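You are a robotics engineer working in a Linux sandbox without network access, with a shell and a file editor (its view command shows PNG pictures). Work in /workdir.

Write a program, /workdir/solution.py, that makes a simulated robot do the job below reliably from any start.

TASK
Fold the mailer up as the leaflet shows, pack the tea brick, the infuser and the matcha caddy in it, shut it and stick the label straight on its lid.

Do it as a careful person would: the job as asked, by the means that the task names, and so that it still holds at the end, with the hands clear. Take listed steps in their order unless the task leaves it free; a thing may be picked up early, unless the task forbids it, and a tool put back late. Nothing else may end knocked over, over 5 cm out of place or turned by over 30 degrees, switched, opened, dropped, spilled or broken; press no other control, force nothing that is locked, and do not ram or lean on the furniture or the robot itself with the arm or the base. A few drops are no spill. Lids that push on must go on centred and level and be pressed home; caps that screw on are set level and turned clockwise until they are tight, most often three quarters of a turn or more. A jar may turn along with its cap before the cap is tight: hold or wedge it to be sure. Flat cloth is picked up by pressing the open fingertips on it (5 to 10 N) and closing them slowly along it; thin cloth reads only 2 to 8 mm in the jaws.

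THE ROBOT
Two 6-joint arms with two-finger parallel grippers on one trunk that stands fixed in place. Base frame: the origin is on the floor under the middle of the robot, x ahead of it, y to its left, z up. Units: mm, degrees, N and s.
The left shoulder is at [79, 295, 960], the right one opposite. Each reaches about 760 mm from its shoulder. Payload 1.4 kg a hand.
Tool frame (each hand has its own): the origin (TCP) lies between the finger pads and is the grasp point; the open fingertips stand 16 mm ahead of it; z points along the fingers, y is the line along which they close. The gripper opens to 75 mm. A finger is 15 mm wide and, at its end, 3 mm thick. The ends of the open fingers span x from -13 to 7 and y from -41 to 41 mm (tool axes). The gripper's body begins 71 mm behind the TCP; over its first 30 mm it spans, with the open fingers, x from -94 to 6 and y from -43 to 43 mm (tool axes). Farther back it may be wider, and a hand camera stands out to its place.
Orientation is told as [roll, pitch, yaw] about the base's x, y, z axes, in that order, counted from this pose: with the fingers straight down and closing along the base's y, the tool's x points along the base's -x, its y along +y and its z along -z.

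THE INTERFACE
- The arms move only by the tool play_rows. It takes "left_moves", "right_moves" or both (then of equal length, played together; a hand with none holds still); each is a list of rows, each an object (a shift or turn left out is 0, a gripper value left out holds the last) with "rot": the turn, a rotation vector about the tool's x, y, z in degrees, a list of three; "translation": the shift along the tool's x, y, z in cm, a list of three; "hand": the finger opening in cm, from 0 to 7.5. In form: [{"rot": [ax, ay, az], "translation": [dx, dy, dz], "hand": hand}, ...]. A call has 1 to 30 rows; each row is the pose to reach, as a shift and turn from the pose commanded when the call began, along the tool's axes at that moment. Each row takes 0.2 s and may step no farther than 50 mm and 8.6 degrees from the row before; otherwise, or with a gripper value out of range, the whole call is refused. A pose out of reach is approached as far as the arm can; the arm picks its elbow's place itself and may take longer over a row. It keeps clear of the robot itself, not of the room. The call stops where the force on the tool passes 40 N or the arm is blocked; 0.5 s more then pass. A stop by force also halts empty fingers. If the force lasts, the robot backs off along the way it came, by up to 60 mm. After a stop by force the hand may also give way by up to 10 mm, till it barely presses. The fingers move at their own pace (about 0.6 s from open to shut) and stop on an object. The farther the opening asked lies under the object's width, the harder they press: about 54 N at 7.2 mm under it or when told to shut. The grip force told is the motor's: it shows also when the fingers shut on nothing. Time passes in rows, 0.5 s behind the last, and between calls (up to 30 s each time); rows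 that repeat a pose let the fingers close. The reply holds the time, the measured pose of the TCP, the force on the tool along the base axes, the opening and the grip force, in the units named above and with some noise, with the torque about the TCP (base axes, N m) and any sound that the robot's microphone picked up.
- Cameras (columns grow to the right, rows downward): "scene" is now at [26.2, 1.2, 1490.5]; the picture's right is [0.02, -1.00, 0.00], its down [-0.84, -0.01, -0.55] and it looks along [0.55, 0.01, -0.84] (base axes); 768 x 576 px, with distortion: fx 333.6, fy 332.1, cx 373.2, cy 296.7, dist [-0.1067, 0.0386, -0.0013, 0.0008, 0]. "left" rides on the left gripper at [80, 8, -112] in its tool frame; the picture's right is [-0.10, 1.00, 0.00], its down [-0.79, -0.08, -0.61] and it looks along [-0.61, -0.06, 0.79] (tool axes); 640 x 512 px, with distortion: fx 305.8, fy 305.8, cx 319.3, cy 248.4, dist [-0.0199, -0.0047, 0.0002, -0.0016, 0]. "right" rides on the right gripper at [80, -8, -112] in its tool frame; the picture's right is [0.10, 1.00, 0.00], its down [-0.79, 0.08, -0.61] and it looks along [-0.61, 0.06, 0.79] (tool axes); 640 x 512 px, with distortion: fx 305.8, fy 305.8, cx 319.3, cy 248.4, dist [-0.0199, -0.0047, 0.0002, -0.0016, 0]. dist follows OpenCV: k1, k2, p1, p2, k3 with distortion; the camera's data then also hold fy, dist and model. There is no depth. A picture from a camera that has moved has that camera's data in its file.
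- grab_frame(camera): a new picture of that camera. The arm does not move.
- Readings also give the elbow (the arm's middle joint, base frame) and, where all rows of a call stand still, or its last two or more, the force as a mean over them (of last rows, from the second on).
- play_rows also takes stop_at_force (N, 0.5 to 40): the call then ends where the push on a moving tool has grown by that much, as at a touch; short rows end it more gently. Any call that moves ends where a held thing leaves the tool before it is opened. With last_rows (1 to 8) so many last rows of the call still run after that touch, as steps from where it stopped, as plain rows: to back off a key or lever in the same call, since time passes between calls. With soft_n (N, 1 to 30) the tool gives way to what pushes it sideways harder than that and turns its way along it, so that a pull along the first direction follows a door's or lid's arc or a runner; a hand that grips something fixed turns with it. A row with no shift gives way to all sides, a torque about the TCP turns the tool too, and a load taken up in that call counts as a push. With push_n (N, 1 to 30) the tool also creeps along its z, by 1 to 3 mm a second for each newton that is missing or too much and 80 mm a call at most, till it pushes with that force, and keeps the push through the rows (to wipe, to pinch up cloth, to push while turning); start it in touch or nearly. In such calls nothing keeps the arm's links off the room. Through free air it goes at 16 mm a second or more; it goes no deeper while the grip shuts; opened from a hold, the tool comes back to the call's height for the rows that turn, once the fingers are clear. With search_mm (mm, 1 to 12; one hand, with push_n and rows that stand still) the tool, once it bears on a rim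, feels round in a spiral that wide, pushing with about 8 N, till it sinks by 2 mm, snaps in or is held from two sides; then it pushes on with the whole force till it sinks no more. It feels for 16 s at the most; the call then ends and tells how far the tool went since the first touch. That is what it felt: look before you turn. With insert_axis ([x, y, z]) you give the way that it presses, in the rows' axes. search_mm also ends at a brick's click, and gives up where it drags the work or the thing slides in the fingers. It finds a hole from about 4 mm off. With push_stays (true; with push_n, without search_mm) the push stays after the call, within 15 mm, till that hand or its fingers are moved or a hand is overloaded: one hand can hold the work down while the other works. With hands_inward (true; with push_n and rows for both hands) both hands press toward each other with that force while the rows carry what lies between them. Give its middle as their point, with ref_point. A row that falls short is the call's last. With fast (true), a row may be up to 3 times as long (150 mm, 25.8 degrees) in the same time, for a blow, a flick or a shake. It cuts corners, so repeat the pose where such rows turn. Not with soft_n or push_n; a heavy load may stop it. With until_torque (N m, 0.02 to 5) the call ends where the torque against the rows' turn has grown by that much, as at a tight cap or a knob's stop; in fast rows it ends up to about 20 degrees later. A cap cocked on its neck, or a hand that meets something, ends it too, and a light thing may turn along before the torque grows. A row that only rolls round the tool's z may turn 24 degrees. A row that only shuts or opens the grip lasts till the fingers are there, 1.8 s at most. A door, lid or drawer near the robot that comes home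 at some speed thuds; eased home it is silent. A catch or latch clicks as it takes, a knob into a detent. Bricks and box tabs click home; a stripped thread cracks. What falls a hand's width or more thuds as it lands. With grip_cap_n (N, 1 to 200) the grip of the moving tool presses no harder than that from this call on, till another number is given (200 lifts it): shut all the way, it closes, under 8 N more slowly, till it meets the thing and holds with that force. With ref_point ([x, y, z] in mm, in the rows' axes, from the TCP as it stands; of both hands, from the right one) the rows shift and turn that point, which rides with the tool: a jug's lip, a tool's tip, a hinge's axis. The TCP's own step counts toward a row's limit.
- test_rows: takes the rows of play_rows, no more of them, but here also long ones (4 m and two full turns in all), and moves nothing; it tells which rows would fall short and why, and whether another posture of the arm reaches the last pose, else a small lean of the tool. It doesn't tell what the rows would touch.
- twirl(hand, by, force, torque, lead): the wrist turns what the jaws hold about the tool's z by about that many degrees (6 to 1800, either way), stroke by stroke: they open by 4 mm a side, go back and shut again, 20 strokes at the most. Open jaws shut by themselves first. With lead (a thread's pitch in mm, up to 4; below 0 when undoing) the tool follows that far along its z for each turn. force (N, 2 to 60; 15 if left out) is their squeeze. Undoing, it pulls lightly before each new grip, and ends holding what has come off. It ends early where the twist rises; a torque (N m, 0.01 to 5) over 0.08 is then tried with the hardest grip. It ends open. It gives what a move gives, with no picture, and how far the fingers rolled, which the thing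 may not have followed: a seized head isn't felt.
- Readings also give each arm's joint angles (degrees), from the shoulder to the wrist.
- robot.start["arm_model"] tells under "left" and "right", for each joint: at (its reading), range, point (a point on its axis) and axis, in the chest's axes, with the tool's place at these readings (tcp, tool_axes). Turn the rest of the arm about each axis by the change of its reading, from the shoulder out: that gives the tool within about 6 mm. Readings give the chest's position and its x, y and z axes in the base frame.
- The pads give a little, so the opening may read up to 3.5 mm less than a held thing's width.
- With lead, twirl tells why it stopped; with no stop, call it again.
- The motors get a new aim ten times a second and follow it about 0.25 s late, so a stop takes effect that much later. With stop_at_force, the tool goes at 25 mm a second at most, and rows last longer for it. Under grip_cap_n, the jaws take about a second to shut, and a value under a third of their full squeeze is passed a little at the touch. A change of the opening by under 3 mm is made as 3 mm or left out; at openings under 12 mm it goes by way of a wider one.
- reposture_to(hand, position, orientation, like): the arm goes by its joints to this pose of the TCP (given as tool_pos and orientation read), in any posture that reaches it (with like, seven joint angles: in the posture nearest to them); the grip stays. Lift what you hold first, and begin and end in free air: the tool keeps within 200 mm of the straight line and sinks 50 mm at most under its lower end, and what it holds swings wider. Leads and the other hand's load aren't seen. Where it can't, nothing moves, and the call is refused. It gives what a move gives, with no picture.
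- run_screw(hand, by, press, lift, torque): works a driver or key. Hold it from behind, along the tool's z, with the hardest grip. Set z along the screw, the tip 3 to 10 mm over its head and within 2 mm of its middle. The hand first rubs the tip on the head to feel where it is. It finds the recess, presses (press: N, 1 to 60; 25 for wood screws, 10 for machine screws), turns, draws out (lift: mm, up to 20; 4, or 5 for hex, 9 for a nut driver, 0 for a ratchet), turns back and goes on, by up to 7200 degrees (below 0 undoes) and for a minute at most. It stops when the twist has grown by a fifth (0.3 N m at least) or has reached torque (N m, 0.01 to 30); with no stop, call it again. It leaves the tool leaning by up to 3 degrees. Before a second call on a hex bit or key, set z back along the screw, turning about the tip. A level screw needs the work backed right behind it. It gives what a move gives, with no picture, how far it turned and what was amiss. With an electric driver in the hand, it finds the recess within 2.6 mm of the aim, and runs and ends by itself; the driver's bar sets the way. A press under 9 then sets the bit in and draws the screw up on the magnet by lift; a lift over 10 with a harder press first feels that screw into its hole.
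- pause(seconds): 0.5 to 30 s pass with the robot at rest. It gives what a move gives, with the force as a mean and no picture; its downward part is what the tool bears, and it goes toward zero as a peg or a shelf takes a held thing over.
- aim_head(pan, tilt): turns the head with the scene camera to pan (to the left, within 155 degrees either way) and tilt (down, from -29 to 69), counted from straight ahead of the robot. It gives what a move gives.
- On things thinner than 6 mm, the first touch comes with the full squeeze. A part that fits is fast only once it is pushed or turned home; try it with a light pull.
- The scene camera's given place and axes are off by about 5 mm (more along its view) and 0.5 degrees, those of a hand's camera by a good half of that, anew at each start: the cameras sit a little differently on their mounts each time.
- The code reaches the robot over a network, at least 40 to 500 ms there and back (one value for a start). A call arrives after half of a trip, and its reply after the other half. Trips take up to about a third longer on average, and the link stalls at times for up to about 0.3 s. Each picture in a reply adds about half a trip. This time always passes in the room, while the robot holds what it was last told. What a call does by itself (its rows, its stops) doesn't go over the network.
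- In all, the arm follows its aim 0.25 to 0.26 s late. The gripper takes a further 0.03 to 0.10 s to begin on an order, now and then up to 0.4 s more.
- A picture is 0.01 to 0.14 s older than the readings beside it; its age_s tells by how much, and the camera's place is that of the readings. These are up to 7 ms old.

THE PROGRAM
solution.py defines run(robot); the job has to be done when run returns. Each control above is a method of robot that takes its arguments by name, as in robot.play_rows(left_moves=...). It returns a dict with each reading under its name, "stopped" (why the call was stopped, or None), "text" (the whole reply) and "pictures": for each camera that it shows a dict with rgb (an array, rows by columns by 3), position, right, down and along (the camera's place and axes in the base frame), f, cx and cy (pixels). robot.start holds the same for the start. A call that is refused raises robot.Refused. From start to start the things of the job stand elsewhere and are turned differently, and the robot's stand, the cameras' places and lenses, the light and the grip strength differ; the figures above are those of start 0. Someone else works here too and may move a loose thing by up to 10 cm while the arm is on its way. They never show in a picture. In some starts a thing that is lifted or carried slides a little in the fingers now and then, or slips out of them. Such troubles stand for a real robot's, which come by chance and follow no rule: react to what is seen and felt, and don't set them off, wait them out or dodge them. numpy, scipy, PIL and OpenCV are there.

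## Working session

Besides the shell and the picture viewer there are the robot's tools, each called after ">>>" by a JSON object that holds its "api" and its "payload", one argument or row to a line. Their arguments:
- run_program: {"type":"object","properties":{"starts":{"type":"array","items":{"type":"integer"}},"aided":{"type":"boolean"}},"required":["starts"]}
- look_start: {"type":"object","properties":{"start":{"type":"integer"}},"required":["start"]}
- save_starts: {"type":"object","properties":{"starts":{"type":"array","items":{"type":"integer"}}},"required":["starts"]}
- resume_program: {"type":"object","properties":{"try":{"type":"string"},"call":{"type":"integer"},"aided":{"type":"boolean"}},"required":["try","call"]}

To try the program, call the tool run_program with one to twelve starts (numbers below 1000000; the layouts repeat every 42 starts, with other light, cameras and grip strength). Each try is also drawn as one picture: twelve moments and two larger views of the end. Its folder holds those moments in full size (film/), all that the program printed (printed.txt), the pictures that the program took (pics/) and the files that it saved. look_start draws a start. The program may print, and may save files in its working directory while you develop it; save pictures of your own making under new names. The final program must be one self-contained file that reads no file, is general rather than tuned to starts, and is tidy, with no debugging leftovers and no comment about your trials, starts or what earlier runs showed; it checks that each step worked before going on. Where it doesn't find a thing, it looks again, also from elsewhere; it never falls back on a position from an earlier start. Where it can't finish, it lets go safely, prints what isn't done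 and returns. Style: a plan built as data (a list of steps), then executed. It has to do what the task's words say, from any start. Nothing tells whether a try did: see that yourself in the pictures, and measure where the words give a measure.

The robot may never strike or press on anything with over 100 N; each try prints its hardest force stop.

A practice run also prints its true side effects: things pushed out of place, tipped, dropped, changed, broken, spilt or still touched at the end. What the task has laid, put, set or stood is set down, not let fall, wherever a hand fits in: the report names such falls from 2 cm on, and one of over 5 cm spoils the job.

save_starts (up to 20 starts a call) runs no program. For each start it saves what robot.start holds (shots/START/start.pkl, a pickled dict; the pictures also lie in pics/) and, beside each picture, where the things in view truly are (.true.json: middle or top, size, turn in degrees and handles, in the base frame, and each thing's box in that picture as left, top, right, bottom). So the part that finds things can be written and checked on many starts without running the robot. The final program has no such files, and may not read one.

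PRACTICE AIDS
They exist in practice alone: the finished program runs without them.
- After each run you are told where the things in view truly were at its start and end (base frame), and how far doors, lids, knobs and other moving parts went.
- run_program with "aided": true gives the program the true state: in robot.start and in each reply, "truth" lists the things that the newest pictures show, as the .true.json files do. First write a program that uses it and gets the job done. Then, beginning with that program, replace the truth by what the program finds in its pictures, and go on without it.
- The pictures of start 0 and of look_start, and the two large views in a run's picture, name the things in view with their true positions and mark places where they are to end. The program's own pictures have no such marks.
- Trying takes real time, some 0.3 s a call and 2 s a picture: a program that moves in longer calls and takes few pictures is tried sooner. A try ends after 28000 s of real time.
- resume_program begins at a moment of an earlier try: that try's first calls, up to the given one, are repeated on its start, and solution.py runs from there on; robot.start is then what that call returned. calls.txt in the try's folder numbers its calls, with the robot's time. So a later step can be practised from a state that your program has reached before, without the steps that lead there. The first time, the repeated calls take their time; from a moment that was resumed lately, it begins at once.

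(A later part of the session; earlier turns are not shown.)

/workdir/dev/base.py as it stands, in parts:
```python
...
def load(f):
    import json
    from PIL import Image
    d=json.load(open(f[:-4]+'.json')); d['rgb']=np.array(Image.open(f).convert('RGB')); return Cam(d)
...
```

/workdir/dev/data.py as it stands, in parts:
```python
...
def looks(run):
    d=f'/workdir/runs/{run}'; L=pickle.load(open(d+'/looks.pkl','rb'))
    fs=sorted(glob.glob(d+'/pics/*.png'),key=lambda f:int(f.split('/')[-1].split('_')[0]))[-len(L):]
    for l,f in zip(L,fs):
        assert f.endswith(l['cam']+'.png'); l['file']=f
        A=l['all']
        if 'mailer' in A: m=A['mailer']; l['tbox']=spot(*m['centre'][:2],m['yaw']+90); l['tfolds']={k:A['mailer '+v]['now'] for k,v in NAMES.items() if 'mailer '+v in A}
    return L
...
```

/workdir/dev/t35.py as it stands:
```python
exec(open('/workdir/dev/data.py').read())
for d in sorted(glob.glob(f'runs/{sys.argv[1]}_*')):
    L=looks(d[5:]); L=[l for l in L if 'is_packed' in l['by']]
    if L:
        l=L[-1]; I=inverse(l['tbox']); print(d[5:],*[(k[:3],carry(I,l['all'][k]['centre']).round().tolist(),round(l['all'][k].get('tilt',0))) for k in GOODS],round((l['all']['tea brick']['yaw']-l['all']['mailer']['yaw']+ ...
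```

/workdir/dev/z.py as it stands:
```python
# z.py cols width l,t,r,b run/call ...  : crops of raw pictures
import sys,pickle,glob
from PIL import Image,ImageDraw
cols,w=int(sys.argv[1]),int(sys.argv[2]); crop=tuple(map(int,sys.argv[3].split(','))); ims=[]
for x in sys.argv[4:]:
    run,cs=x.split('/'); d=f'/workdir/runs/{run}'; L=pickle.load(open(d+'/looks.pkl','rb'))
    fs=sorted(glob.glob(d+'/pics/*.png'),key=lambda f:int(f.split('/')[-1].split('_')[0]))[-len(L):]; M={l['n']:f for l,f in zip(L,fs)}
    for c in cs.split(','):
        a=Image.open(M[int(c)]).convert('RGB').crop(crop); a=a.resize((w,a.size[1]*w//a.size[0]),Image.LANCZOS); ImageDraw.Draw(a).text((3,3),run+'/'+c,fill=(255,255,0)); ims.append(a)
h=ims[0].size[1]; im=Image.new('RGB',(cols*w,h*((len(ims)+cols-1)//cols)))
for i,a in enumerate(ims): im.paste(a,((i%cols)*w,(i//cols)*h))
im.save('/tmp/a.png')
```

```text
truly, at the start (base frame, mm): mailer middle [405.0, 66.0, 741.0], turned -75.0 degrees; tea brick middle [509.0, 441.0, 755.0], turned 99.0 degrees; mailer inside top [409.0, 67.0, 743.0], turned -75.0 degrees; infuser middle [427.0, 430.0, 757.0], turned 95.0 degrees; matcha caddy middle [590.0, 438.0, 757.0], turned 95.0 degrees; label middle [457.0, -222.0, 815.0], turned -74.0 degrees; mailer left inner wall middle [357.0, 241.0, 741.0], turned to 0.0 degrees (shut 90.0, open 0.0); order tray middle [505.0, 436.0, 744.0], turned 95.0 degrees; mailer left wall top middle [365.0, 212.0, 741.0], turned to 0.0 degrees (shut 90.0, open 0.0); mailer left outer wall middle [373.0, 182.0, 741.0], turned to -0.0 degrees (shut 90.0, open 0.0); label feeder middle [496.0, -211.0, 777.0], turned -74.0 degrees; mailer left back ear middle [454.0, 197.0, 741.0], turned to 0.0 degrees (shut 90.0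, open 0.0); mailer left front ear middle [296.0, 154.0, 741.0], turned to -0.0 degrees (shut 90.0, open 0.0); mailer left lid wing middle [538.0, 208.0, 741.0], turned to 0.0 degrees (shut 90.0, open 0.0); mailer right inner wall middle [453.0, -110.0, 741.0], turned to 0.0 degrees (shut 90.0, open 0.0); mailer right front ear middle [357.0, -66.0, 741.0], turned to -0.0 degrees (shut 90.0, open 0.0)
truly, at the end (base frame, mm): mailer middle [386.0, 62.0, 741.0], turned -90.0 degrees; label middle [384.0, 40.0, 796.0], turned -89.0 degrees; mailer left wall top middle [387.0, 152.0, 797.0], turned to 80.9 degrees (shut 90.0, open 0.0); mailer right wall top middle [386.0, -29.0, 797.0], turned to 81.6 degrees (shut 90.0, open 0.0); mailer left outer wall middle [387.0, 155.0, 769.0], turned to 89.6 degrees (shut 90.0, open 0.0); mailer left inner wall middle [387.0, 148.0, 771.0], turned to 98.3 degrees (shut 90.0, open 0.0); mailer right outer wall middle [386.0, -32.0, 769.0], turned to 89.5 degrees (shut 90.0, open 0.0); label feeder middle [496.0, -211.0, 777.0], turned -74.0 degrees; mailer right inner wall middle [386.0, -25.0, 770.0], turned to 97.6 degrees (shut 90.0, open 0.0); mailer lid middle [387.0, 62.0, 794.0], turned to 91.5 degrees (shut 90.0, open 0.0); mailer back wall middle [441.0, 62.0, 769.0], turned to 91.0 degrees (shut 90.0, open 0.0); mailer front wall middle [331.0, 62.0, 769.0], turned to 89.4 degrees (shut 90.0, open 0.0); order tray middle [505.0, 436.0, 744.0], turned 95.0 degrees
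truly, parts that move: mailer left inner wall turns from 90 (shut) to 0 (open) degrees: 0 at the start, 0 to 105.5 on the way, 98.3 at the end; mailer left wall top turns from 90 (shut) to 0 (open) degrees: 0 at the start, 0 to 98.1 on the way, 80.9 at the end; mailer left outer wall turns from 90 (shut) to 0 (open) degrees: -0 at the start, -0 to 90 on the way, 89.6 at the end; mailer left back ear turns from 90 (shut) to 0 (open) degrees: 0 at the start, -72.4 to 161.2 on the way, 89.5 at the end; mailer left front ear turns from 90 (shut) to 0 (open) degrees: -0 at the start, -6.7 to 154.8 on the way, 89.5 at the end; mailer left lid wing turns from 90 (shut) to 0 (open) degrees: 0 at the start, -0.1 to 163.8 on the way, 95.8 at the end; mailer right inner wall turns from 90 (shut) to 0 (open) degrees: 0 at the start, 0 to 105.2 on the way, 97.6 at the end; mailer right front ear turns from 90 (shut) to 0 (open) degrees: -0 at the start, -6.7 to 154.2 on the way, 89.5 at the end

start 103: the program ran to its end; ended at 752 s after 351 calls; force stops 0; side effects: none; picture: runs/106_start103/film.png
truly, at the start (base frame, mm): mailer middle [311.0, -13.0, 741.0], turned -94.0 degrees; tea brick middle [368.0, 274.0, 755.0], turned -89.0 degrees; mailer inside top [315.0, -13.0, 743.0], turned -94.0 degrees; infuser middle [451.0, 273.0, 757.0], turned -93.0 degrees; matcha caddy middle [289.0, 287.0, 757.0], turned -93.0 degrees; label middle [376.0, -376.0, 815.0], turned -117.0 degrees; order tray middle [374.0, 277.0, 744.0], turned -93.0 degrees; mailer left inner wall middle [324.0, 169.0, 741.0], turned to 0.0 degrees (shut 90.0, open 0.0); mailer left wall top middle [322.0, 138.0, 741.0], turned to 0.0 degrees (shut 90.0, open 0.0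); mailer left outer wall middle [319.0, 108.0, 741.0], turned to -0.0 degrees (shut 90.0, open 0.0); mailer front wall middle [229.0, -8.0, 741.0], turned to 0.0 degrees (shut 90.0, open 0.0); mailer right front ear middle [222.0, -122.0, 741.0], turned to -0.0 degrees (shut 90.0, open 0.0); mailer left front ear middle [238.0, 106.0, 741.0], turned to -0.0 degrees (shut 90.0, open 0.0); mailer right outer wall middle [303.0, -134.0, 741.0], turned to -0.0 degrees (shut 90.0, open 0.0); mailer right wall top middle [301.0, -165.0, 741.0], turned to 0.0 degrees (shut 90.0, open 0.0); mailer left back ear middle [401.0, 95.0, 741.0], turned to 0.0 degrees (shut 90.0, open 0.0)
truly, at the end (base frame, mm): mailer middle [393.0, 19.0, 741.0], turned -90.0 degrees; label middle [394.0, 0.0, 796.0], turned -90.0 degrees; mailer left wall top middle [393.0, 109.0, 797.0], turned to 80.5 degrees (shut 90.0, open 0.0); mailer right wall top middle [393.0, -71.0, 797.0], turned to 80.3 degrees (shut 90.0, open 0.0); order tray middle [374.0, 277.0, 744.0], turned -93.0 degrees; mailer left outer wall middle [393.0, 112.0, 769.0], turned to 89.6 degrees (shut 90.0, open 0.0); mailer right outer wall middle [393.0, -75.0, 769.0], turned to 89.6 degrees (shut 90.0, open 0.0); mailer left inner wall middle [393.0, 105.0, 771.0], turned to 98.7 degrees (shut 90.0, open 0.0); mailer right inner wall middle [393.0, -68.0, 771.0], turned to 98.8 degrees (shut 90.0, open 0.0); mailer lid middle [394.0, 19.0, 794.0], turned to 91.5 degrees (shut 90.0, open 0.0); label feeder middle [412.0, -394.0, 777.0], turned -117.0 degrees; mailer back wall middle [448.0, 18.0, 769.0], turned to 91.0 degrees (shut 90.0, open 0.0); mailer front wall middle [337.0, 19.0, 769.0], turned to 89.4 degrees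 (shut 90.0, open 0.0); mailer leaflet middle [733.0, -87.0, 873.0], turned -83.0 degrees
truly, parts that move: mailer left inner wall turns from 90 (shut) to 0 (open) degrees: 0 at the start, 0 to 108.9 on the way, 98.7 at the end; mailer left wall top turns from 90 (shut) to 0 (open) degrees: 0 at the start, 0 to 98.1 on the way, 80.5 at the end; mailer left outer wall turns from 90 (shut) to 0 (open) degrees: -0 at the start, -0 to 89.9 on the way, 89.6 at the end; mailer front wall turns from 90 (shut) to 0 (open) degrees: 0 at the start, 0 to 136.4 on the way, 89.4 at the end; mailer right front ear turns from 90 (shut) to 0 (open) degrees: -0 at the start, -3.2 to 154.5 on the way, 89.5 at the end; mailer left front ear turns from 90 (shut) to 0 (open) degrees: -0 at the start, -3.2 to 153.6 on the way, 89.5 at the end; mailer right outer wall turns from 90 (shut) to 0 (open) degrees: -0 at the start, -0.1 to 90.3 on the way, 89.6 at the end; mailer right wall top turns from 90 (shut) to 0 (open) degrees: 0 at the start, 0 to 98.4 on the way, 80.3 at the end

start 102: the program ran to its end; ended at 688 s after 341 calls; force stops 0; side effects: none; picture: runs/106_start102/film.png
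truly, at the start (base frame, mm): mailer middle [313.0, 32.0, 741.0], turned -82.0 degrees; tea brick middle [408.0, 429.0, 755.0], turned 157.0 degrees; mailer inside top [317.0, 32.0, 743.0], turned -82.0 degrees; infuser middle [374.0, 353.0, 757.0], turned 153.0 degrees; matcha caddy middle [452.0, 496.0, 757.0], turned 153.0 degrees; label middle [359.0, -304.0, 815.0], turned -88.0 degrees; label feeder middle [399.0, -303.0, 777.0], turned -88.0 degrees; mailer left inner wall middle [288.0, 212.0, 741.0], turned to 0.0 degrees (shut 90.0, open 0.0); mailer left wall top middle [292.0, 182.0, 741.0], turned to 0.0 degrees (shut 90.0, open 0.0); order tray middle [409.0, 423.0, 744.0], turned 153.0 degrees; mailer left outer wall middle [296.0, 151.0, 741.0], turned to -0.0 degrees (shut 90.0, open 0.0); mailer left back ear middle [378.0, 156.0, 741.0], turned to 0.0 degrees (shut 90.0, open 0.0); mailer left front ear middle [216.0, 134.0, 741.0], turned to -0.0 degrees (shut 90.0, open 0.0); mailer left lid wing middle [462.0, 155.0, 741.0], turned to 0.0 degrees (shut 90.0, open 0.0); mailer right inner wall middle [338.0, -149.0, 741.0], turned to 0.0 degrees (shut 90.0, open 0.0); mailer right wall top middle [333.0, -119.0, 741.0], turned to 0.0 degrees (shut 90.0, open 0.0)
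truly, at the end (base frame, mm): mailer middle [396.0, 22.0, 741.0], turned -90.0 degrees; label middle [395.0, 1.0, 796.0], turned -90.0 degrees; mailer left wall top middle [396.0, 112.0, 797.0], turned to 80.6 degrees (shut 90.0, open 0.0); mailer right wall top middle [396.0, -69.0, 797.0], turned to 80.9 degrees (shut 90.0, open 0.0); label feeder middle [399.0, -303.0, 777.0], turned -88.0 degrees; mailer left outer wall middle [396.0, 115.0, 769.0], turned to 89.6 degrees (shut 90.0, open 0.0); mailer left inner wall middle [396.0, 108.0, 771.0], turned to 98.6 degrees (shut 90.0, open 0.0); mailer right outer wall middle [396.0, -72.0, 769.0], turned to 89.6 degrees (shut 90.0, open 0.0); mailer right inner wall middle [396.0, -65.0, 771.0], turned to 98.2 degrees (shut 90.0, open 0.0); mailer lid middle [397.0, 22.0, 794.0], turned to 91.5 degrees (shut 90.0, open 0.0); mailer back wall middle [451.0, 21.0, 769.0], turned to 91.0 degrees (shut 90.0, open 0.0); mailer front wall middle [340.0, 22.0, 769.0], turned to 89.4 degrees (shut 90.0, open 0.0); order tray middle [409.0, 423.0, 744.0], turned 153.0 degrees; mailer leaflet middle [719.0, 70.0, 873.0], turned -94.0 degrees
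truly, parts that move: mailer left inner wall turns from 90 (shut) to 0 (open) degrees: 0 at the start, 0 to 111 on the way, 98.6 at the end; mailer left wall top turns from 90 (shut) to 0 (open) degrees: 0 at the start, 0 to 98.2 on the way, 80.6 at the end; mailer left outer wall turns from 90 (shut) to 0 (open) degrees: -0 at the start, -0 to 90.1 on the way, 89.6 at the end; mailer left back ear turns from 90 (shut) to 0 (open) degrees: 0 at the start, -70.7 to 159.7 on the way, 89.5 at the end; mailer left front ear turns from 90 (shut) to 0 (open) degrees: -0 at the start, -11 to 154.4 on the way, 89.5 at the end; mailer left lid wing turns from 90 (shut) to 0 (open) degrees: 0 at the start, 0 to 163.2 on the way, 94 at the end; mailer right inner wall turns from 90 (shut) to 0 (open) degrees: 0 at the start, 0 to 105.7 on the way, 98.2 at the end; mailer right wall top turns from 90 (shut) to 0 (open) degrees: 0 at the start, 0 to 98.3 on the way, 80.9 at the end
```

```bash
cd /workdir; cat > dev/q <<'E'
#!/bin/sh
# only repeats and troubles
cd /workdir; n=${1:-$(ls runs | tail -1 | cut -d_ -f1)}; for d in runs/${n}_*; do printf "== %s " $d; awk '/^\[/{k=$3" "$4" "$5; if(k==last||$3=="END")printf "%s%s ", $1, $3; last=k; at=$1$3} /^(Trouble|STOP|Traceback|[A-Za-z]*Error)/{print ""; sub(/Trouble trying to [^:]*:/,"!"); print "  " at, substr($0,1,90)}' $d/log.txt; echo; done
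E
sh dev/q
```

```text
== runs/106_start102 [341]END 
== runs/106_start103 
  [209]pack ! the matcha caddy is not in the fingers
[227]pack [351]END 
== runs/106_start18 [341]END 
== runs/106_start42 [346]END 
== runs/106_start47 [334]END 
== runs/106_start50 
  [46]prise_front ! stopped in row 29 (left hand): the force on the tool passed its limit at 40 N (the readi

  [218]pack ! the matcha caddy is not in the fingers
[236]pack [360]END 
== runs/106_start51 
  [46]prise_front ! stopped in row 12 (left hand): the held thing left the tool; the commanded pose is now t
[333]END 
== runs/106_start52 [139]fold_side [352]END 
== runs/106_start54 [332]END 
== runs/106_start56 
  [215]pack ! the matcha caddy is not in the fingers
[233]pack [357]END 
== runs/106_start57 [331]END 
== runs/106_start87 [57]prise_front [68]prise_front [354]END 
```

```bash
cd /workdir; cat > dev/t43.py <<'E'
import pickle,glob,sys
for d in sorted(glob.glob('/workdir/runs/10[46]_*')):
    L=pickle.load(open(d+'/looks.pkl','rb')); t=L[-1]['all'].get('label')
    print(d[14:],{k:v for k,v in t.items() if k in('size','tilt','foot_top_z')},end=' | ')
print(t)
E
python3 dev/t43.py | sed "s/'//g; s/size: //g; s/foot_top_z: //g; s/\.0//g"; python3 dev/z.py 4 300 190,30,450,230 106_start18/339,340 104_start59/339,340 106_start87/352,353 106_start47/332,333
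```

```text
104_start43 {[58, 86, 0], tilt: 2, [794, 798]} | 104_start44 {[58, 86, 0], tilt: 2, [794, 798]} | 104_start45 {[58, 86, 0], tilt: 100, [785, 874]} | 104_start46 {[58, 86, 0], tilt: 3, [794, 799]} | 104_start48 {[58, 86, 0], tilt: 2, [794, 798]} | 104_start49 {[58, 86, 0], tilt: 2, [794, 798]} | 104_start55 {[58, 86, 0], tilt: 2, [794, 798]} | 104_start59 {[58, 86, 0], tilt: 2, [794, 799]} | 104_start60 {[58, 86, 0], tilt: 0, [814, 816]} | 104_start61 {[58, 86, 0], tilt: 2, [794, 798]} | 106_start102 {[58, 86, 0], tilt: 2, [794, 798]} | 106_start103 {[58, 86, 0], tilt: 2, [794, 799]} | 106_start18 {[58, 86, 0], tilt: 3, [794, 800]} | 106_start42 {[58, 86, 0], tilt: 2, [794, 798]} | 106_start47 {[58, 86, 0], tilt: 3, [794, 798]} | 106_start50 {[58, 86, 0], tilt: 2, [794, 799]} | 106_start51 {[58, 86, 0], tilt: 2, [794, 798]} | 106_start52 {[58, 86, 0], tilt: 2, [794, 798]} | 106_start54 {[58, 86, 0], tilt: 2, [794, 798]} | 106_start56 {[58, 86, 0], tilt: 2, [794, 798]} | 106_start57 {[58, 86, 0], tilt: 2, [794, 798]} | 106_start87 {[58, 86, 0], tilt: 2, [794, 799]} | {name: label, centre: [391, 3, 796], [58, 86, 0], yaw: -92, tilt: 2, [794, 799]}
```

View /tmp/a.png

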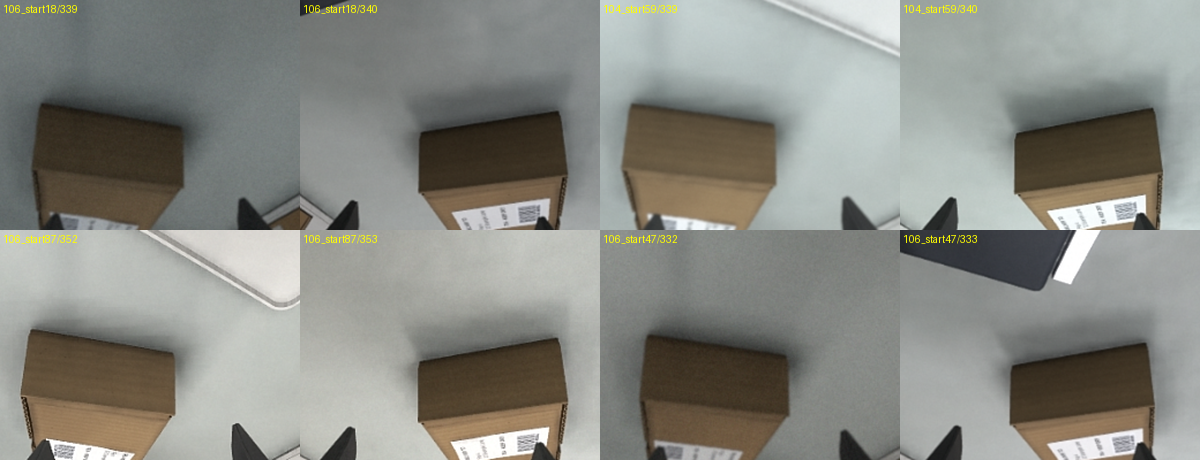

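```bash
cd /workdir; python3 dev/z.py 3 400 290,180,440,290 106_start18/340 104_start59/340 106_start47/333; for r in 106_start18 104_start59 106_start47 106_start57; do echo $r $(grep " stick_label [lr]" runs/$r/trace.txt | sed 's/.*stick_label //; s/F.*g/g/'); done; diff dev/label_073.py src/i_label.py | head -0; python3 dev/t35.py 106 2>&1 | tail -12 | cut -c1-200
```

```text
106_start18 r(-3,-19,123)d(0,0,-1)g0 r(-31,-20,71)d(1,-1,-1)g0 l(33,-20,58)d(2,0,2)P(0,0,-4)e4g0 l(33,-20,58)d(2,0,2)P(0,0,-4)e4g14 l(33,-20,58)d(2,0,2)P(0,0,-4)e4g14 l(33,-20,58)d(2,0,2)P(0,0,-4)e4g14 l(-17,29,119)d(2,-1,-1)g0
104_start59 r(-2,-21,126)d(1,-2,3)g0 r(-31,-21,70)d(1,-2,-1)g0 l(33,-20,58)d(2,0,3)P(0,0,-4)e4g0 l(35,-21,58)d(4,-1,2)P(0,0,-4)e4g14 l(35,-21,58)d(4,-1,2)P(0,0,-4)e4g14 l(35,-21,58)d(4,-1,2)P(0,0,-4)e4g14 l(-18,29,120)d(0,0,0)g0
106_start47 r(-3,-21,123)d(0,-2,-1)g0 r(-32,-21,70)d(0,-2,-2)g0 l(31,-19,58)d(0,1,3)P(0,0,-4)e3g0 l(33,-20,58)d(2,0,3)P(0,0,-4)e4g14 l(33,-20,58)d(2,0,3)P(0,0,-4)e4g14 l(33,-20,58)d(2,0,3)P(0,0,-4)e4g14 l(-17,28,120)d(1,-2,1)g0
106_start57 r(-3,-20,124)d(0,-1,0)g0 r(-31,-20,70)d(1,-1,-1)g0 l(31,-21,58)d(0,-1,2)P(0,0,-4)e4g0 l(31,-21,58)d(0,-1,2)P(0,0,-4)e4g14 l(31,-21,58)d(0,-1,2)P(0,0,-4)e4g14 l(31,-22,58)d(0,-1,2)P(0,0,-4)e4g14 l(-18,30,120)d(0,1,0)g0
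106_start102 ('tea', [3.0, -45.0, 12.0], 0) ('inf', [-11.0, 0.0, 14.0], 0) ('mat', [21.0, 42.0, 14.0], 0) -1
106_start103 ('tea', [-1.0, -45.0, 12.0], 0) ('inf', [-12.0, 2.0, 14.0], 0) ('mat', [17.0, 43.0, 14.0], 0) 0
106_start18 ('tea', [1.0, -46.0, 12.0], 0) ('inf', [-12.0, -1.0, 14.0], 0) ('mat', [20.0, 43.0, 14.0], 0) 0
106_start42 ('tea', [3.0, -47.0, 12.0], 0) ('inf', [-12.0, -1.0, 14.0], 0) ('mat', [21.0, 43.0, 14.0], 0) -1
106_start47 ('tea', [-2.0, -44.0, 12.0], 0) ('inf', [-12.0, 2.0, 14.0], 0) ('mat', [20.0, 43.0, 14.0], 0) -1
106_start50 ('tea', [0.0, -46.0, 12.0], 0) ('inf', [-12.0, 2.0, 14.0], 0) ('mat', [21.0, 43.0, 14.0], 0) 0
106_start51 ('tea', [-1.0, -46.0, 12.0], 0) ('inf', [-12.0, -1.0, 14.0], 0) ('mat', [17.0, 45.0, 14.0], 0) 0
106_start52 ('tea', [2.0, -46.0, 12.0], 0) ('inf', [-12.0, -1.0, 14.0], 0) ('mat', [21.0, 46.0, 14.0], 0) 0
106_start54 ('tea', [-1.0, -44.0, 12.0], 0) ('inf', [-11.0, 2.0, 14.0], 0) ('mat', [19.0, 45.0, 14.0], 0) 0
106_start56 ('tea', [2.0, -45.0, 12.0], 0) ('inf', [-11.0, 0.0, 14.0], 0) ('mat', [18.0, 43.0, 14.0], 0) 0
106_start57 ('tea', [-1.0, -46.0, 12.0], 0) ('inf', [-11.0, -1.0, 14.0], 0) ('mat', [20.0, 44.0, 14.0], 0) 2
106_start87 ('tea', [-1.0, -45.0, 12.0], 0) ('inf', [-13.0, 1.0, 14.0], 0) ('mat', [21.0, 39.0, 14.0], 0) 0
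```

View /tmp/a.png

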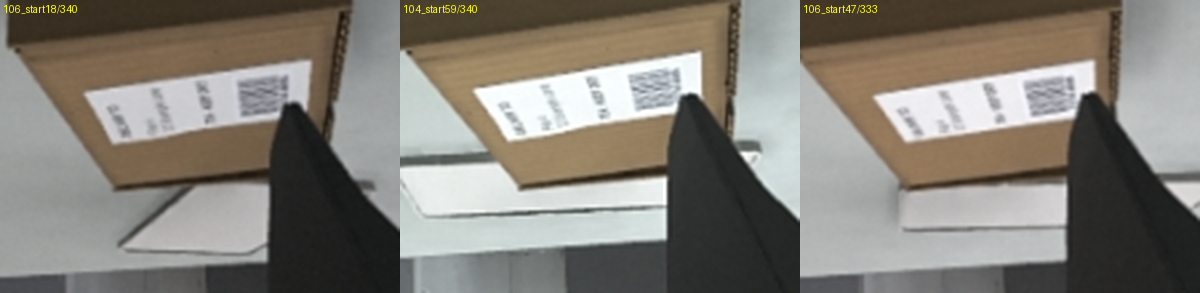

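```bash
cd /workdir; sed -n '/^\[46\]/,/lift_lid/p' runs/106_start87/log.txt | cut -c1-100; grep "prise_front l" runs/106_start87/trace.txt | sed 's/prise_front //' | awk 'NR%4==0||NR%4==3'; for d in runs/10[46]_*; do echo -n "$(grep -B1 -m1 lift_lid $d/log.txt | grep -o ' f=[0-9/]*')"; done; echo; for r in 106_start52 104_start45 106_start57; do echo $r; grep "roll_side" runs/$r/trace.txt | sed 's/fold_side>roll_side //; s/[lr](-5[0-9],[^ ]*//' | sed -n '4,9p;14,19p'; done
```

```text
[46] t=77 prise_front
  57 sight (79,87,84) (374,-28,21) d(-1,0,1) f=1 
[57] t=107 prise_front
  68 sight (81,90,83) (375,-28,21) d(-1,0,1) f=1 
[68] t=132 prise_front
  79 sight (80,87,81) (384,-26,20) d(0,0,0) f=18 
[79] t=158 lift_lid
49 l(-76,32,0)d(-3,4,-2)P(0,0,-24)e7F(-3,1,24)g69
50 l(-59,31,15)d(3,3,-6)P(0,0,-24)e10F(-5,1,24)g50
58 l(-75,31,1)d(1,3,-1)P(0,0,-16)e5F(0,1,18)g75
59 l(-76,31,1)d(-3,3,-2)P(0,0,-16)e5F(-4,1,18)g71
62 l(-65,30,11)d(2,2,-1)P(0,0,-8)e2F(3,-4,6)g53
63 l(-72,29,15)d(-4,1,3)F(-2,1,2)g75
71 l(-77,32,0)d(-4,4,-2)P(0,0,-23)e7F(-2,0,25)g71
72 l(-69,31,16)d(-8,3,-5)P(0,0,-23)e12F(-4,0,23)g50
 f=18 f=18 f=19 f=17 f=19 f=19 f=20 f=19 f=20 f=19 f=19 f=19 f=20 f=16 f=18 f=20 f=18 f=20 f=18 f=18 f=17 f=18
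106_start52
126 l(-5,83,25)d(3,-2,4)P(0,1,-1)e2F(-2,2,4)g31 
127 l(-4,80,20)d(1,-2,1)P(0,0,-2)e1F(-4,4,3)g31 
128 l(-3,89,22)d(1,2,1)F(3,-3,0)g9 
129 l(-4,90,21)d(-3,1,5)P(0,0,-11)e5F(-3,1,17)g9 
130 l(-5,90,20)d(-3,1,8)P(0,0,-15)e7F(-2,0,23)g9 
131 l(-7,92,15)d(-6,3,7)P(0,0,-19)e8F(-5,2,29)g9 
149 l(-10,90,13)d(-6,8,-6)P(0,0,-2)e1F(-4,4,2)g31 
150 l(-9,91,14)d(-5,4,-7)F(2,-3,-4)g8 
151 l(-11,92,12)d(-10,3,-4)P(0,0,-11)e4F(-4,1,14)g9 
152 l(-11,92,8)d(-10,3,-4)P(0,0,-15)e5F(-2,0,18)g9 
153 l(-9,91,8)d(-8,2,-4)F(-4,3,5)g9 
154 l(-9,90,9)d(-8,1,-3)F(-1,0,-1)g30 
104_start45
131 l(-5,82,25)d(3,-3,4)P(0,1,-1)e2F(-3,3,3)g31 
132 l(-5,81,20)d(0,-1,2)P(0,0,-2)e1F(-5,4,4)g30 
133 l(-3,88,21)d(1,1,0)F(3,-4,0)g8 
134 l(-4,89,17)d(-3,0,1)P(0,0,-11)e4F(-1,1,15)g9 
135 l(-3,89,18)d(-1,0,2)F(-4,2,6)g9 
136 l(-3,89,17)d(-2,0,1)F(-1,1,2)g30 
160  r(-6,-83,25)d(2,2,4)P(0,-1,-1)e2F(-1,-2,2)g31
161  r(-5,-82,20)d(-1,0,1)P(0,0,-2)e1F(-3,-1,4)g31
162  r(-4,-89,21)d(0,-2,0)F(2,3,0)g8
163  r(-5,-90,18)d(-4,-1,2)P(0,0,-11)e5F(-1,0,16)g8
164  r(-6,-90,17)d(-4,-1,5)P(0,0,-15)e6F(-5,-4,21)g8
165  r(-8,-93,12)d(-7,-4,5)P(0,0,-19)e8F(-3,-1,26)g8
106_start57
128 l(-7,82,24)d(2,-3,3)P(0,1,-1)e2F(-3,0,3)g31 
129 l(-5,79,19)d(0,-3,0)P(0,0,-2)e1F(-1,2,2)g31 
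130 l(-4,87,20)d(0,0,-1)F(2,-4,-4)g8 
131 l(-6,86,14)d(-5,-3,-2)P(0,0,-11)e4F(-3,0,14)g9 
132 l(-4,87,16)d(-3,-2,0)F(-4,1,6)g9 
133 l(-3,89,16)d(-2,0,0)F(-1,0,2)g30 
157  r(-4,-82,29)d(4,3,8)P(0,-1,-1)e3F(-3,-3,2)g31
158  r(-4,-80,23)d(0,2,4)P(0,0,-2)e2F(-3,-3,4)g31
159  r(-4,-89,25)d(1,-2,4)F(3,5,1)g8
160  r(-5,-89,19)d(-4,0,3)P(0,0,-11)e5F(-2,-1,15)g10
161  r(-3,-89,21)d(-2,0,6)F(-1,2,5)g9
162  r(-2,-88,21)d(-1,1,5)F(0,1,4)g30
```

```bash
cd /workdir; sed -n 1,58p src/aa_geom.py; cat src/ab_card.py; sed -n 40,200p src/bc_things.py
```

```text
import contextlib
import copy
import functools
import itertools
import re

import cv2
import numpy as np
from scipy import ndimage
from scipy.optimize import least_squares
from scipy.spatial import cKDTree
from scipy.spatial.transform import Rotation

# ---------------------------------------------------------------- geometry

HANDS = ("left", "right")
SIDE = {"left": 1, "right": -1}
OTHER = {"left": "right", "right": "left"}
X, Y, Z = np.eye(3)
FINGERS_DOWN = np.diag([-1.0, 1.0, -1.0])
TIP = 16.0
TABLE = 740.0
CARD = 2.8


def vec(*values):
    return np.array(values, float)


def unit(v):
    v = np.asarray(v, float)
    return v / np.linalg.norm(v, axis=-1, keepdims=True)


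def sin(degrees):
    return np.sin(np.radians(degrees))


def cos(degrees):
    return np.cos(np.radians(degrees))


def atan(y, x):
    return np.degrees(np.arctan2(y, x))


def turn(rotvec):
    """The matrix of a rotation vector given in degrees."""
    return cv2.Rodrigues(np.radians(np.asarray(rotvec, float)))[0]


def rotvec(matrix):
    return Rotation.from_matrix(matrix).as_rotvec(degrees=True)


def frame(position=(0, 0, 0), axes=None):
    pose = np.eye(4)
    pose[:3, 3] = position


# ---------------------------------------------------------------- the mailer
# Its frame: u toward the lid, v to the left, z up from the table, origin under the middle of the base.


def both_sides(half):
    return half + [(u, -v) for u, v in half[::-1] if v]


def panel_table():
    """name: (parent, a point on the crease, the way out from the crease, outline), all on the flat blank."""
    table = {
        "base": (None, (-55.5, 0), (1, 0), both_sides([(-55.5, 93.3), (55.5, 93.3)])),
        "front": ("base", (-55.5, 0), (-1, 0),
                  both_sides([(-99.5, 0), (-101, 5.5), (-105, 9.3), (-110, 11), (-110, 90), (-55.5, 90)])),
        "back": ("base", (55.5, 0), (1, 0), both_sides([(55.5, 90), (110.4, 90)])),
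        "lid": ("back", (110.4, 0), (1, 0), both_sides([(110.4, 82.6), (218, 82.6)])),
        "tuck": ("lid", (218, 0), (1, 0),
                 both_sides([(218, 77), (245, 77), (253.4, 75.3), (260.6, 70.6), (265.3, 63.4), (267, 55)]))}
    for side, s in SIDE.items():
        ear = [(59, 90), (59, 136), (62.5, 140), (92.7, 140), (106.5, 116.5), (108, 90)]
        for name, parent, crease, outline in (
                ("front ear", "front", 90, [(-u, v) for u, v in ear[::-1]]),
                ("back ear", "back", 90, ear),
                ("outer", "base", 93.3, [(-56.7, 93.3), (-56.7, 148.3), (56.7, 148.3), (56.7, 93.3)]),
                ("top", side + " outer", 148.3, [(-53.3, 148.3), (-53, 155.1), (53, 155.1), (53.3, 148.3)]),
                ("inner", side + " top", 155.1, [(-53, 155.1), (-50.5, 207), (50.5, 207), (53, 155.1)]),
                ("wing", "lid", 82.6, [(113.3, 82.6), (115, 91), (120, 99.5), (126, 106.3), (133, 111.7),
                                       (145, 119.5), (158.5, 127), (195, 127), (210, 82.6)])):
            table[f"{side} {name}"] = (parent, (0, s * crease), (0, s), [(u, s * v) for u, v in outline[::s]])
    return table


PANELS = panel_table()


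def crease_pose(name, angle):
    _, crease, way, _ = PANELS[name]
    pivot = vec(*crease, CARD / 2)
    axes = turn(vec(way[1], -way[0], 0) * angle)
    return frame(pivot - axes @ pivot, axes)


def panel_pose(name, folds):
    """Carries points of the flat blank to where the folds (name: degrees) put that panel."""
    return panel_pose(PANELS[name][0], folds) @ crease_pose(name, folds.get(name, 0)) if name else np.eye(4)

def red_votes(rgb, step):
    red, green, blue = cv2.split(rgb)
    return votes(filled((red > 1.2 * green + 8) & (green - blue < 0.2 * (red - blue)), 20 / step), rgb)


def green_votes(rgb, step):
    red, green, blue = cv2.split(rgb)
    return votes(filled((green > 1.08 * red + 2) & (green > 1.15 * blue + 4), 10 / step), rgb)


def steel_votes(rgb, step):
    """Steel is what is grey, yet no part of the wide, evenly lit table or tray."""
    light = rgb.mean(2)
    black = ndimage.binary_opening(light < 0.3 * np.percentile(light, 90), disc(14 / step))
    grey = ~black & (np.ptp(rgb, axis=2) < 0.2 * light + 5)
    patches, _ = ndimage.label(grey & (light > 0.88 * ndimage.grey_closing(light, int(55 / step))))
    ground = (patches > 0) & (np.bincount(patches.ravel())[patches] * step**2 > 3000)
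    others = (red_votes(rgb, step) > 0) | (green_votes(rgb, step) > 0)
    return np.where(black, 0, 2 * closed(grey & ~ground & ~others, 8 / step) - 1)


def paper_votes(rgb, step):
    blue = closed(rgb[..., 2], 9 / step)
    return np.where(blue > 0, np.clip(8 * (blue / np.percentile(blue, 97) - 0.66), -1, 1), 0)


# name: its shape, how it looks, how far it may be turned before it looks the same
THINGS = {"tea brick": (block(76, 46, 19), red_votes, 90), "infuser": (drum(44, 23), steel_votes, 0),
          "matcha caddy": (drum(55, 22), green_votes, 0), "label": (block(86, 58, 0), paper_votes, 90)}
HAUNTS = {name: (420, -320, FEEDER_TOP) if name == "label" else (460, 370, TRAY_FLOOR) for name in THINGS}
FEEDER = block(118, 120, TABLE - FEEDER_TOP) + 40 * X


def chart(picture, middle, half, step):
    """The picture as seen from above, on a level square grid; rows go along x."""
    ticks = step * np.arange(-half, half + 1)
    pixels = picture.project(middle + np.stack(np.meshgrid(ticks, ticks, [0], indexing="ij"), -1)[:, :, 0])
    return cv2.remap(picture.rgb, np.float32(pixels), None, cv2.INTER_LINEAR)


def seek(picture, parts, looks, pose, reach, twist, step):
    """Slides and turns a thing of convex parts to where it fits best. Returns that pose and a score of up to 1."""
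    eye, middle = picture.pose[:3, 3], carry(pose, np.vstack(parts).mean(0))

    def cast(pose):
        rays = [carry(pose, part) - eye for part in parts]
        return [(eye + ray * (middle[2] - eye[2]) / np.minimum(ray[:, 2:], -1) - middle)[:, 1::-1] / step for ray in rays]

    half, spare = int(np.linalg.norm(np.vstack(cast(pose)), axis=1).max() + 20 / step), int(reach / step)
    ground = np.float32(looks(chart(picture, middle, half + spare, step), step))
    trials = []
    for yaw in np.linspace(-twist, twist, 21 if twist else 1):
        turned, inside = pose @ frame(axes=turn(Z * yaw)), np.zeros((2 * half + 1,) * 2, np.float32)
        for corners in cast(turned):
            cv2.fillConvexPoly(inside, cv2.convexHull(np.int32(16 * (corners + half))), 1, shift=4)
        stamp = 2 * inside - cv2.dilate(inside, disc(20 / step))
        _, score, _, (column, row) = cv2.minMaxLoc(cv2.matchTemplate(ground, stamp / np.abs(stamp).sum(), cv2.TM_CCORR))
        trials.append((frame(step * vec(row - spare, column - spare, 0)) @ turned, score))
    return max(trials, key=lambda trial: trial[1])


def seek_thing(picture, name, pose, reach):
    shape, looks, twist = THINGS[name]
    pose, _ = seek(picture, [shape], looks, pose, reach, twist, 2.5)
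    return seek(picture, [shape], looks, pose, 16, twist / 10, 0.8)


def seek_mailer(picture, box, folds):
    parts = [carry(panel_pose(name, folds), np.c_[outline, np.full(len(outline), CARD)])
             for name, (*_, outline) in PANELS.items()]
    box, _ = seek(picture, parts, card_votes, box, 220, 60, 5)
    return seek(picture, parts, card_votes, box, 30, 10, 2.5)


def table_depth(picture):
    """From where to where along x the table is free: its front edge, and the leaflet's foot under its brown drawings."""
    rgb, ticks = chart(picture, vec(550, 0, TABLE), 100, 4), np.arange(150, 951, 4)
    blue = np.percentile(rgb[..., 2], 70, axis=1)
    labels, _ = ndimage.label(closed(card_colours(rgb)[2], 5))
    drawings = (labels > 0) & (labels != 1 + np.bincount(labels.ravel())[1:].argmax())
    behind = ticks[(drawings.sum(1) > 8) & (ticks > 550)]
    return ticks[np.argmax(blue > 0.75 * np.median(blue))], min(behind, default=950) - 35
```

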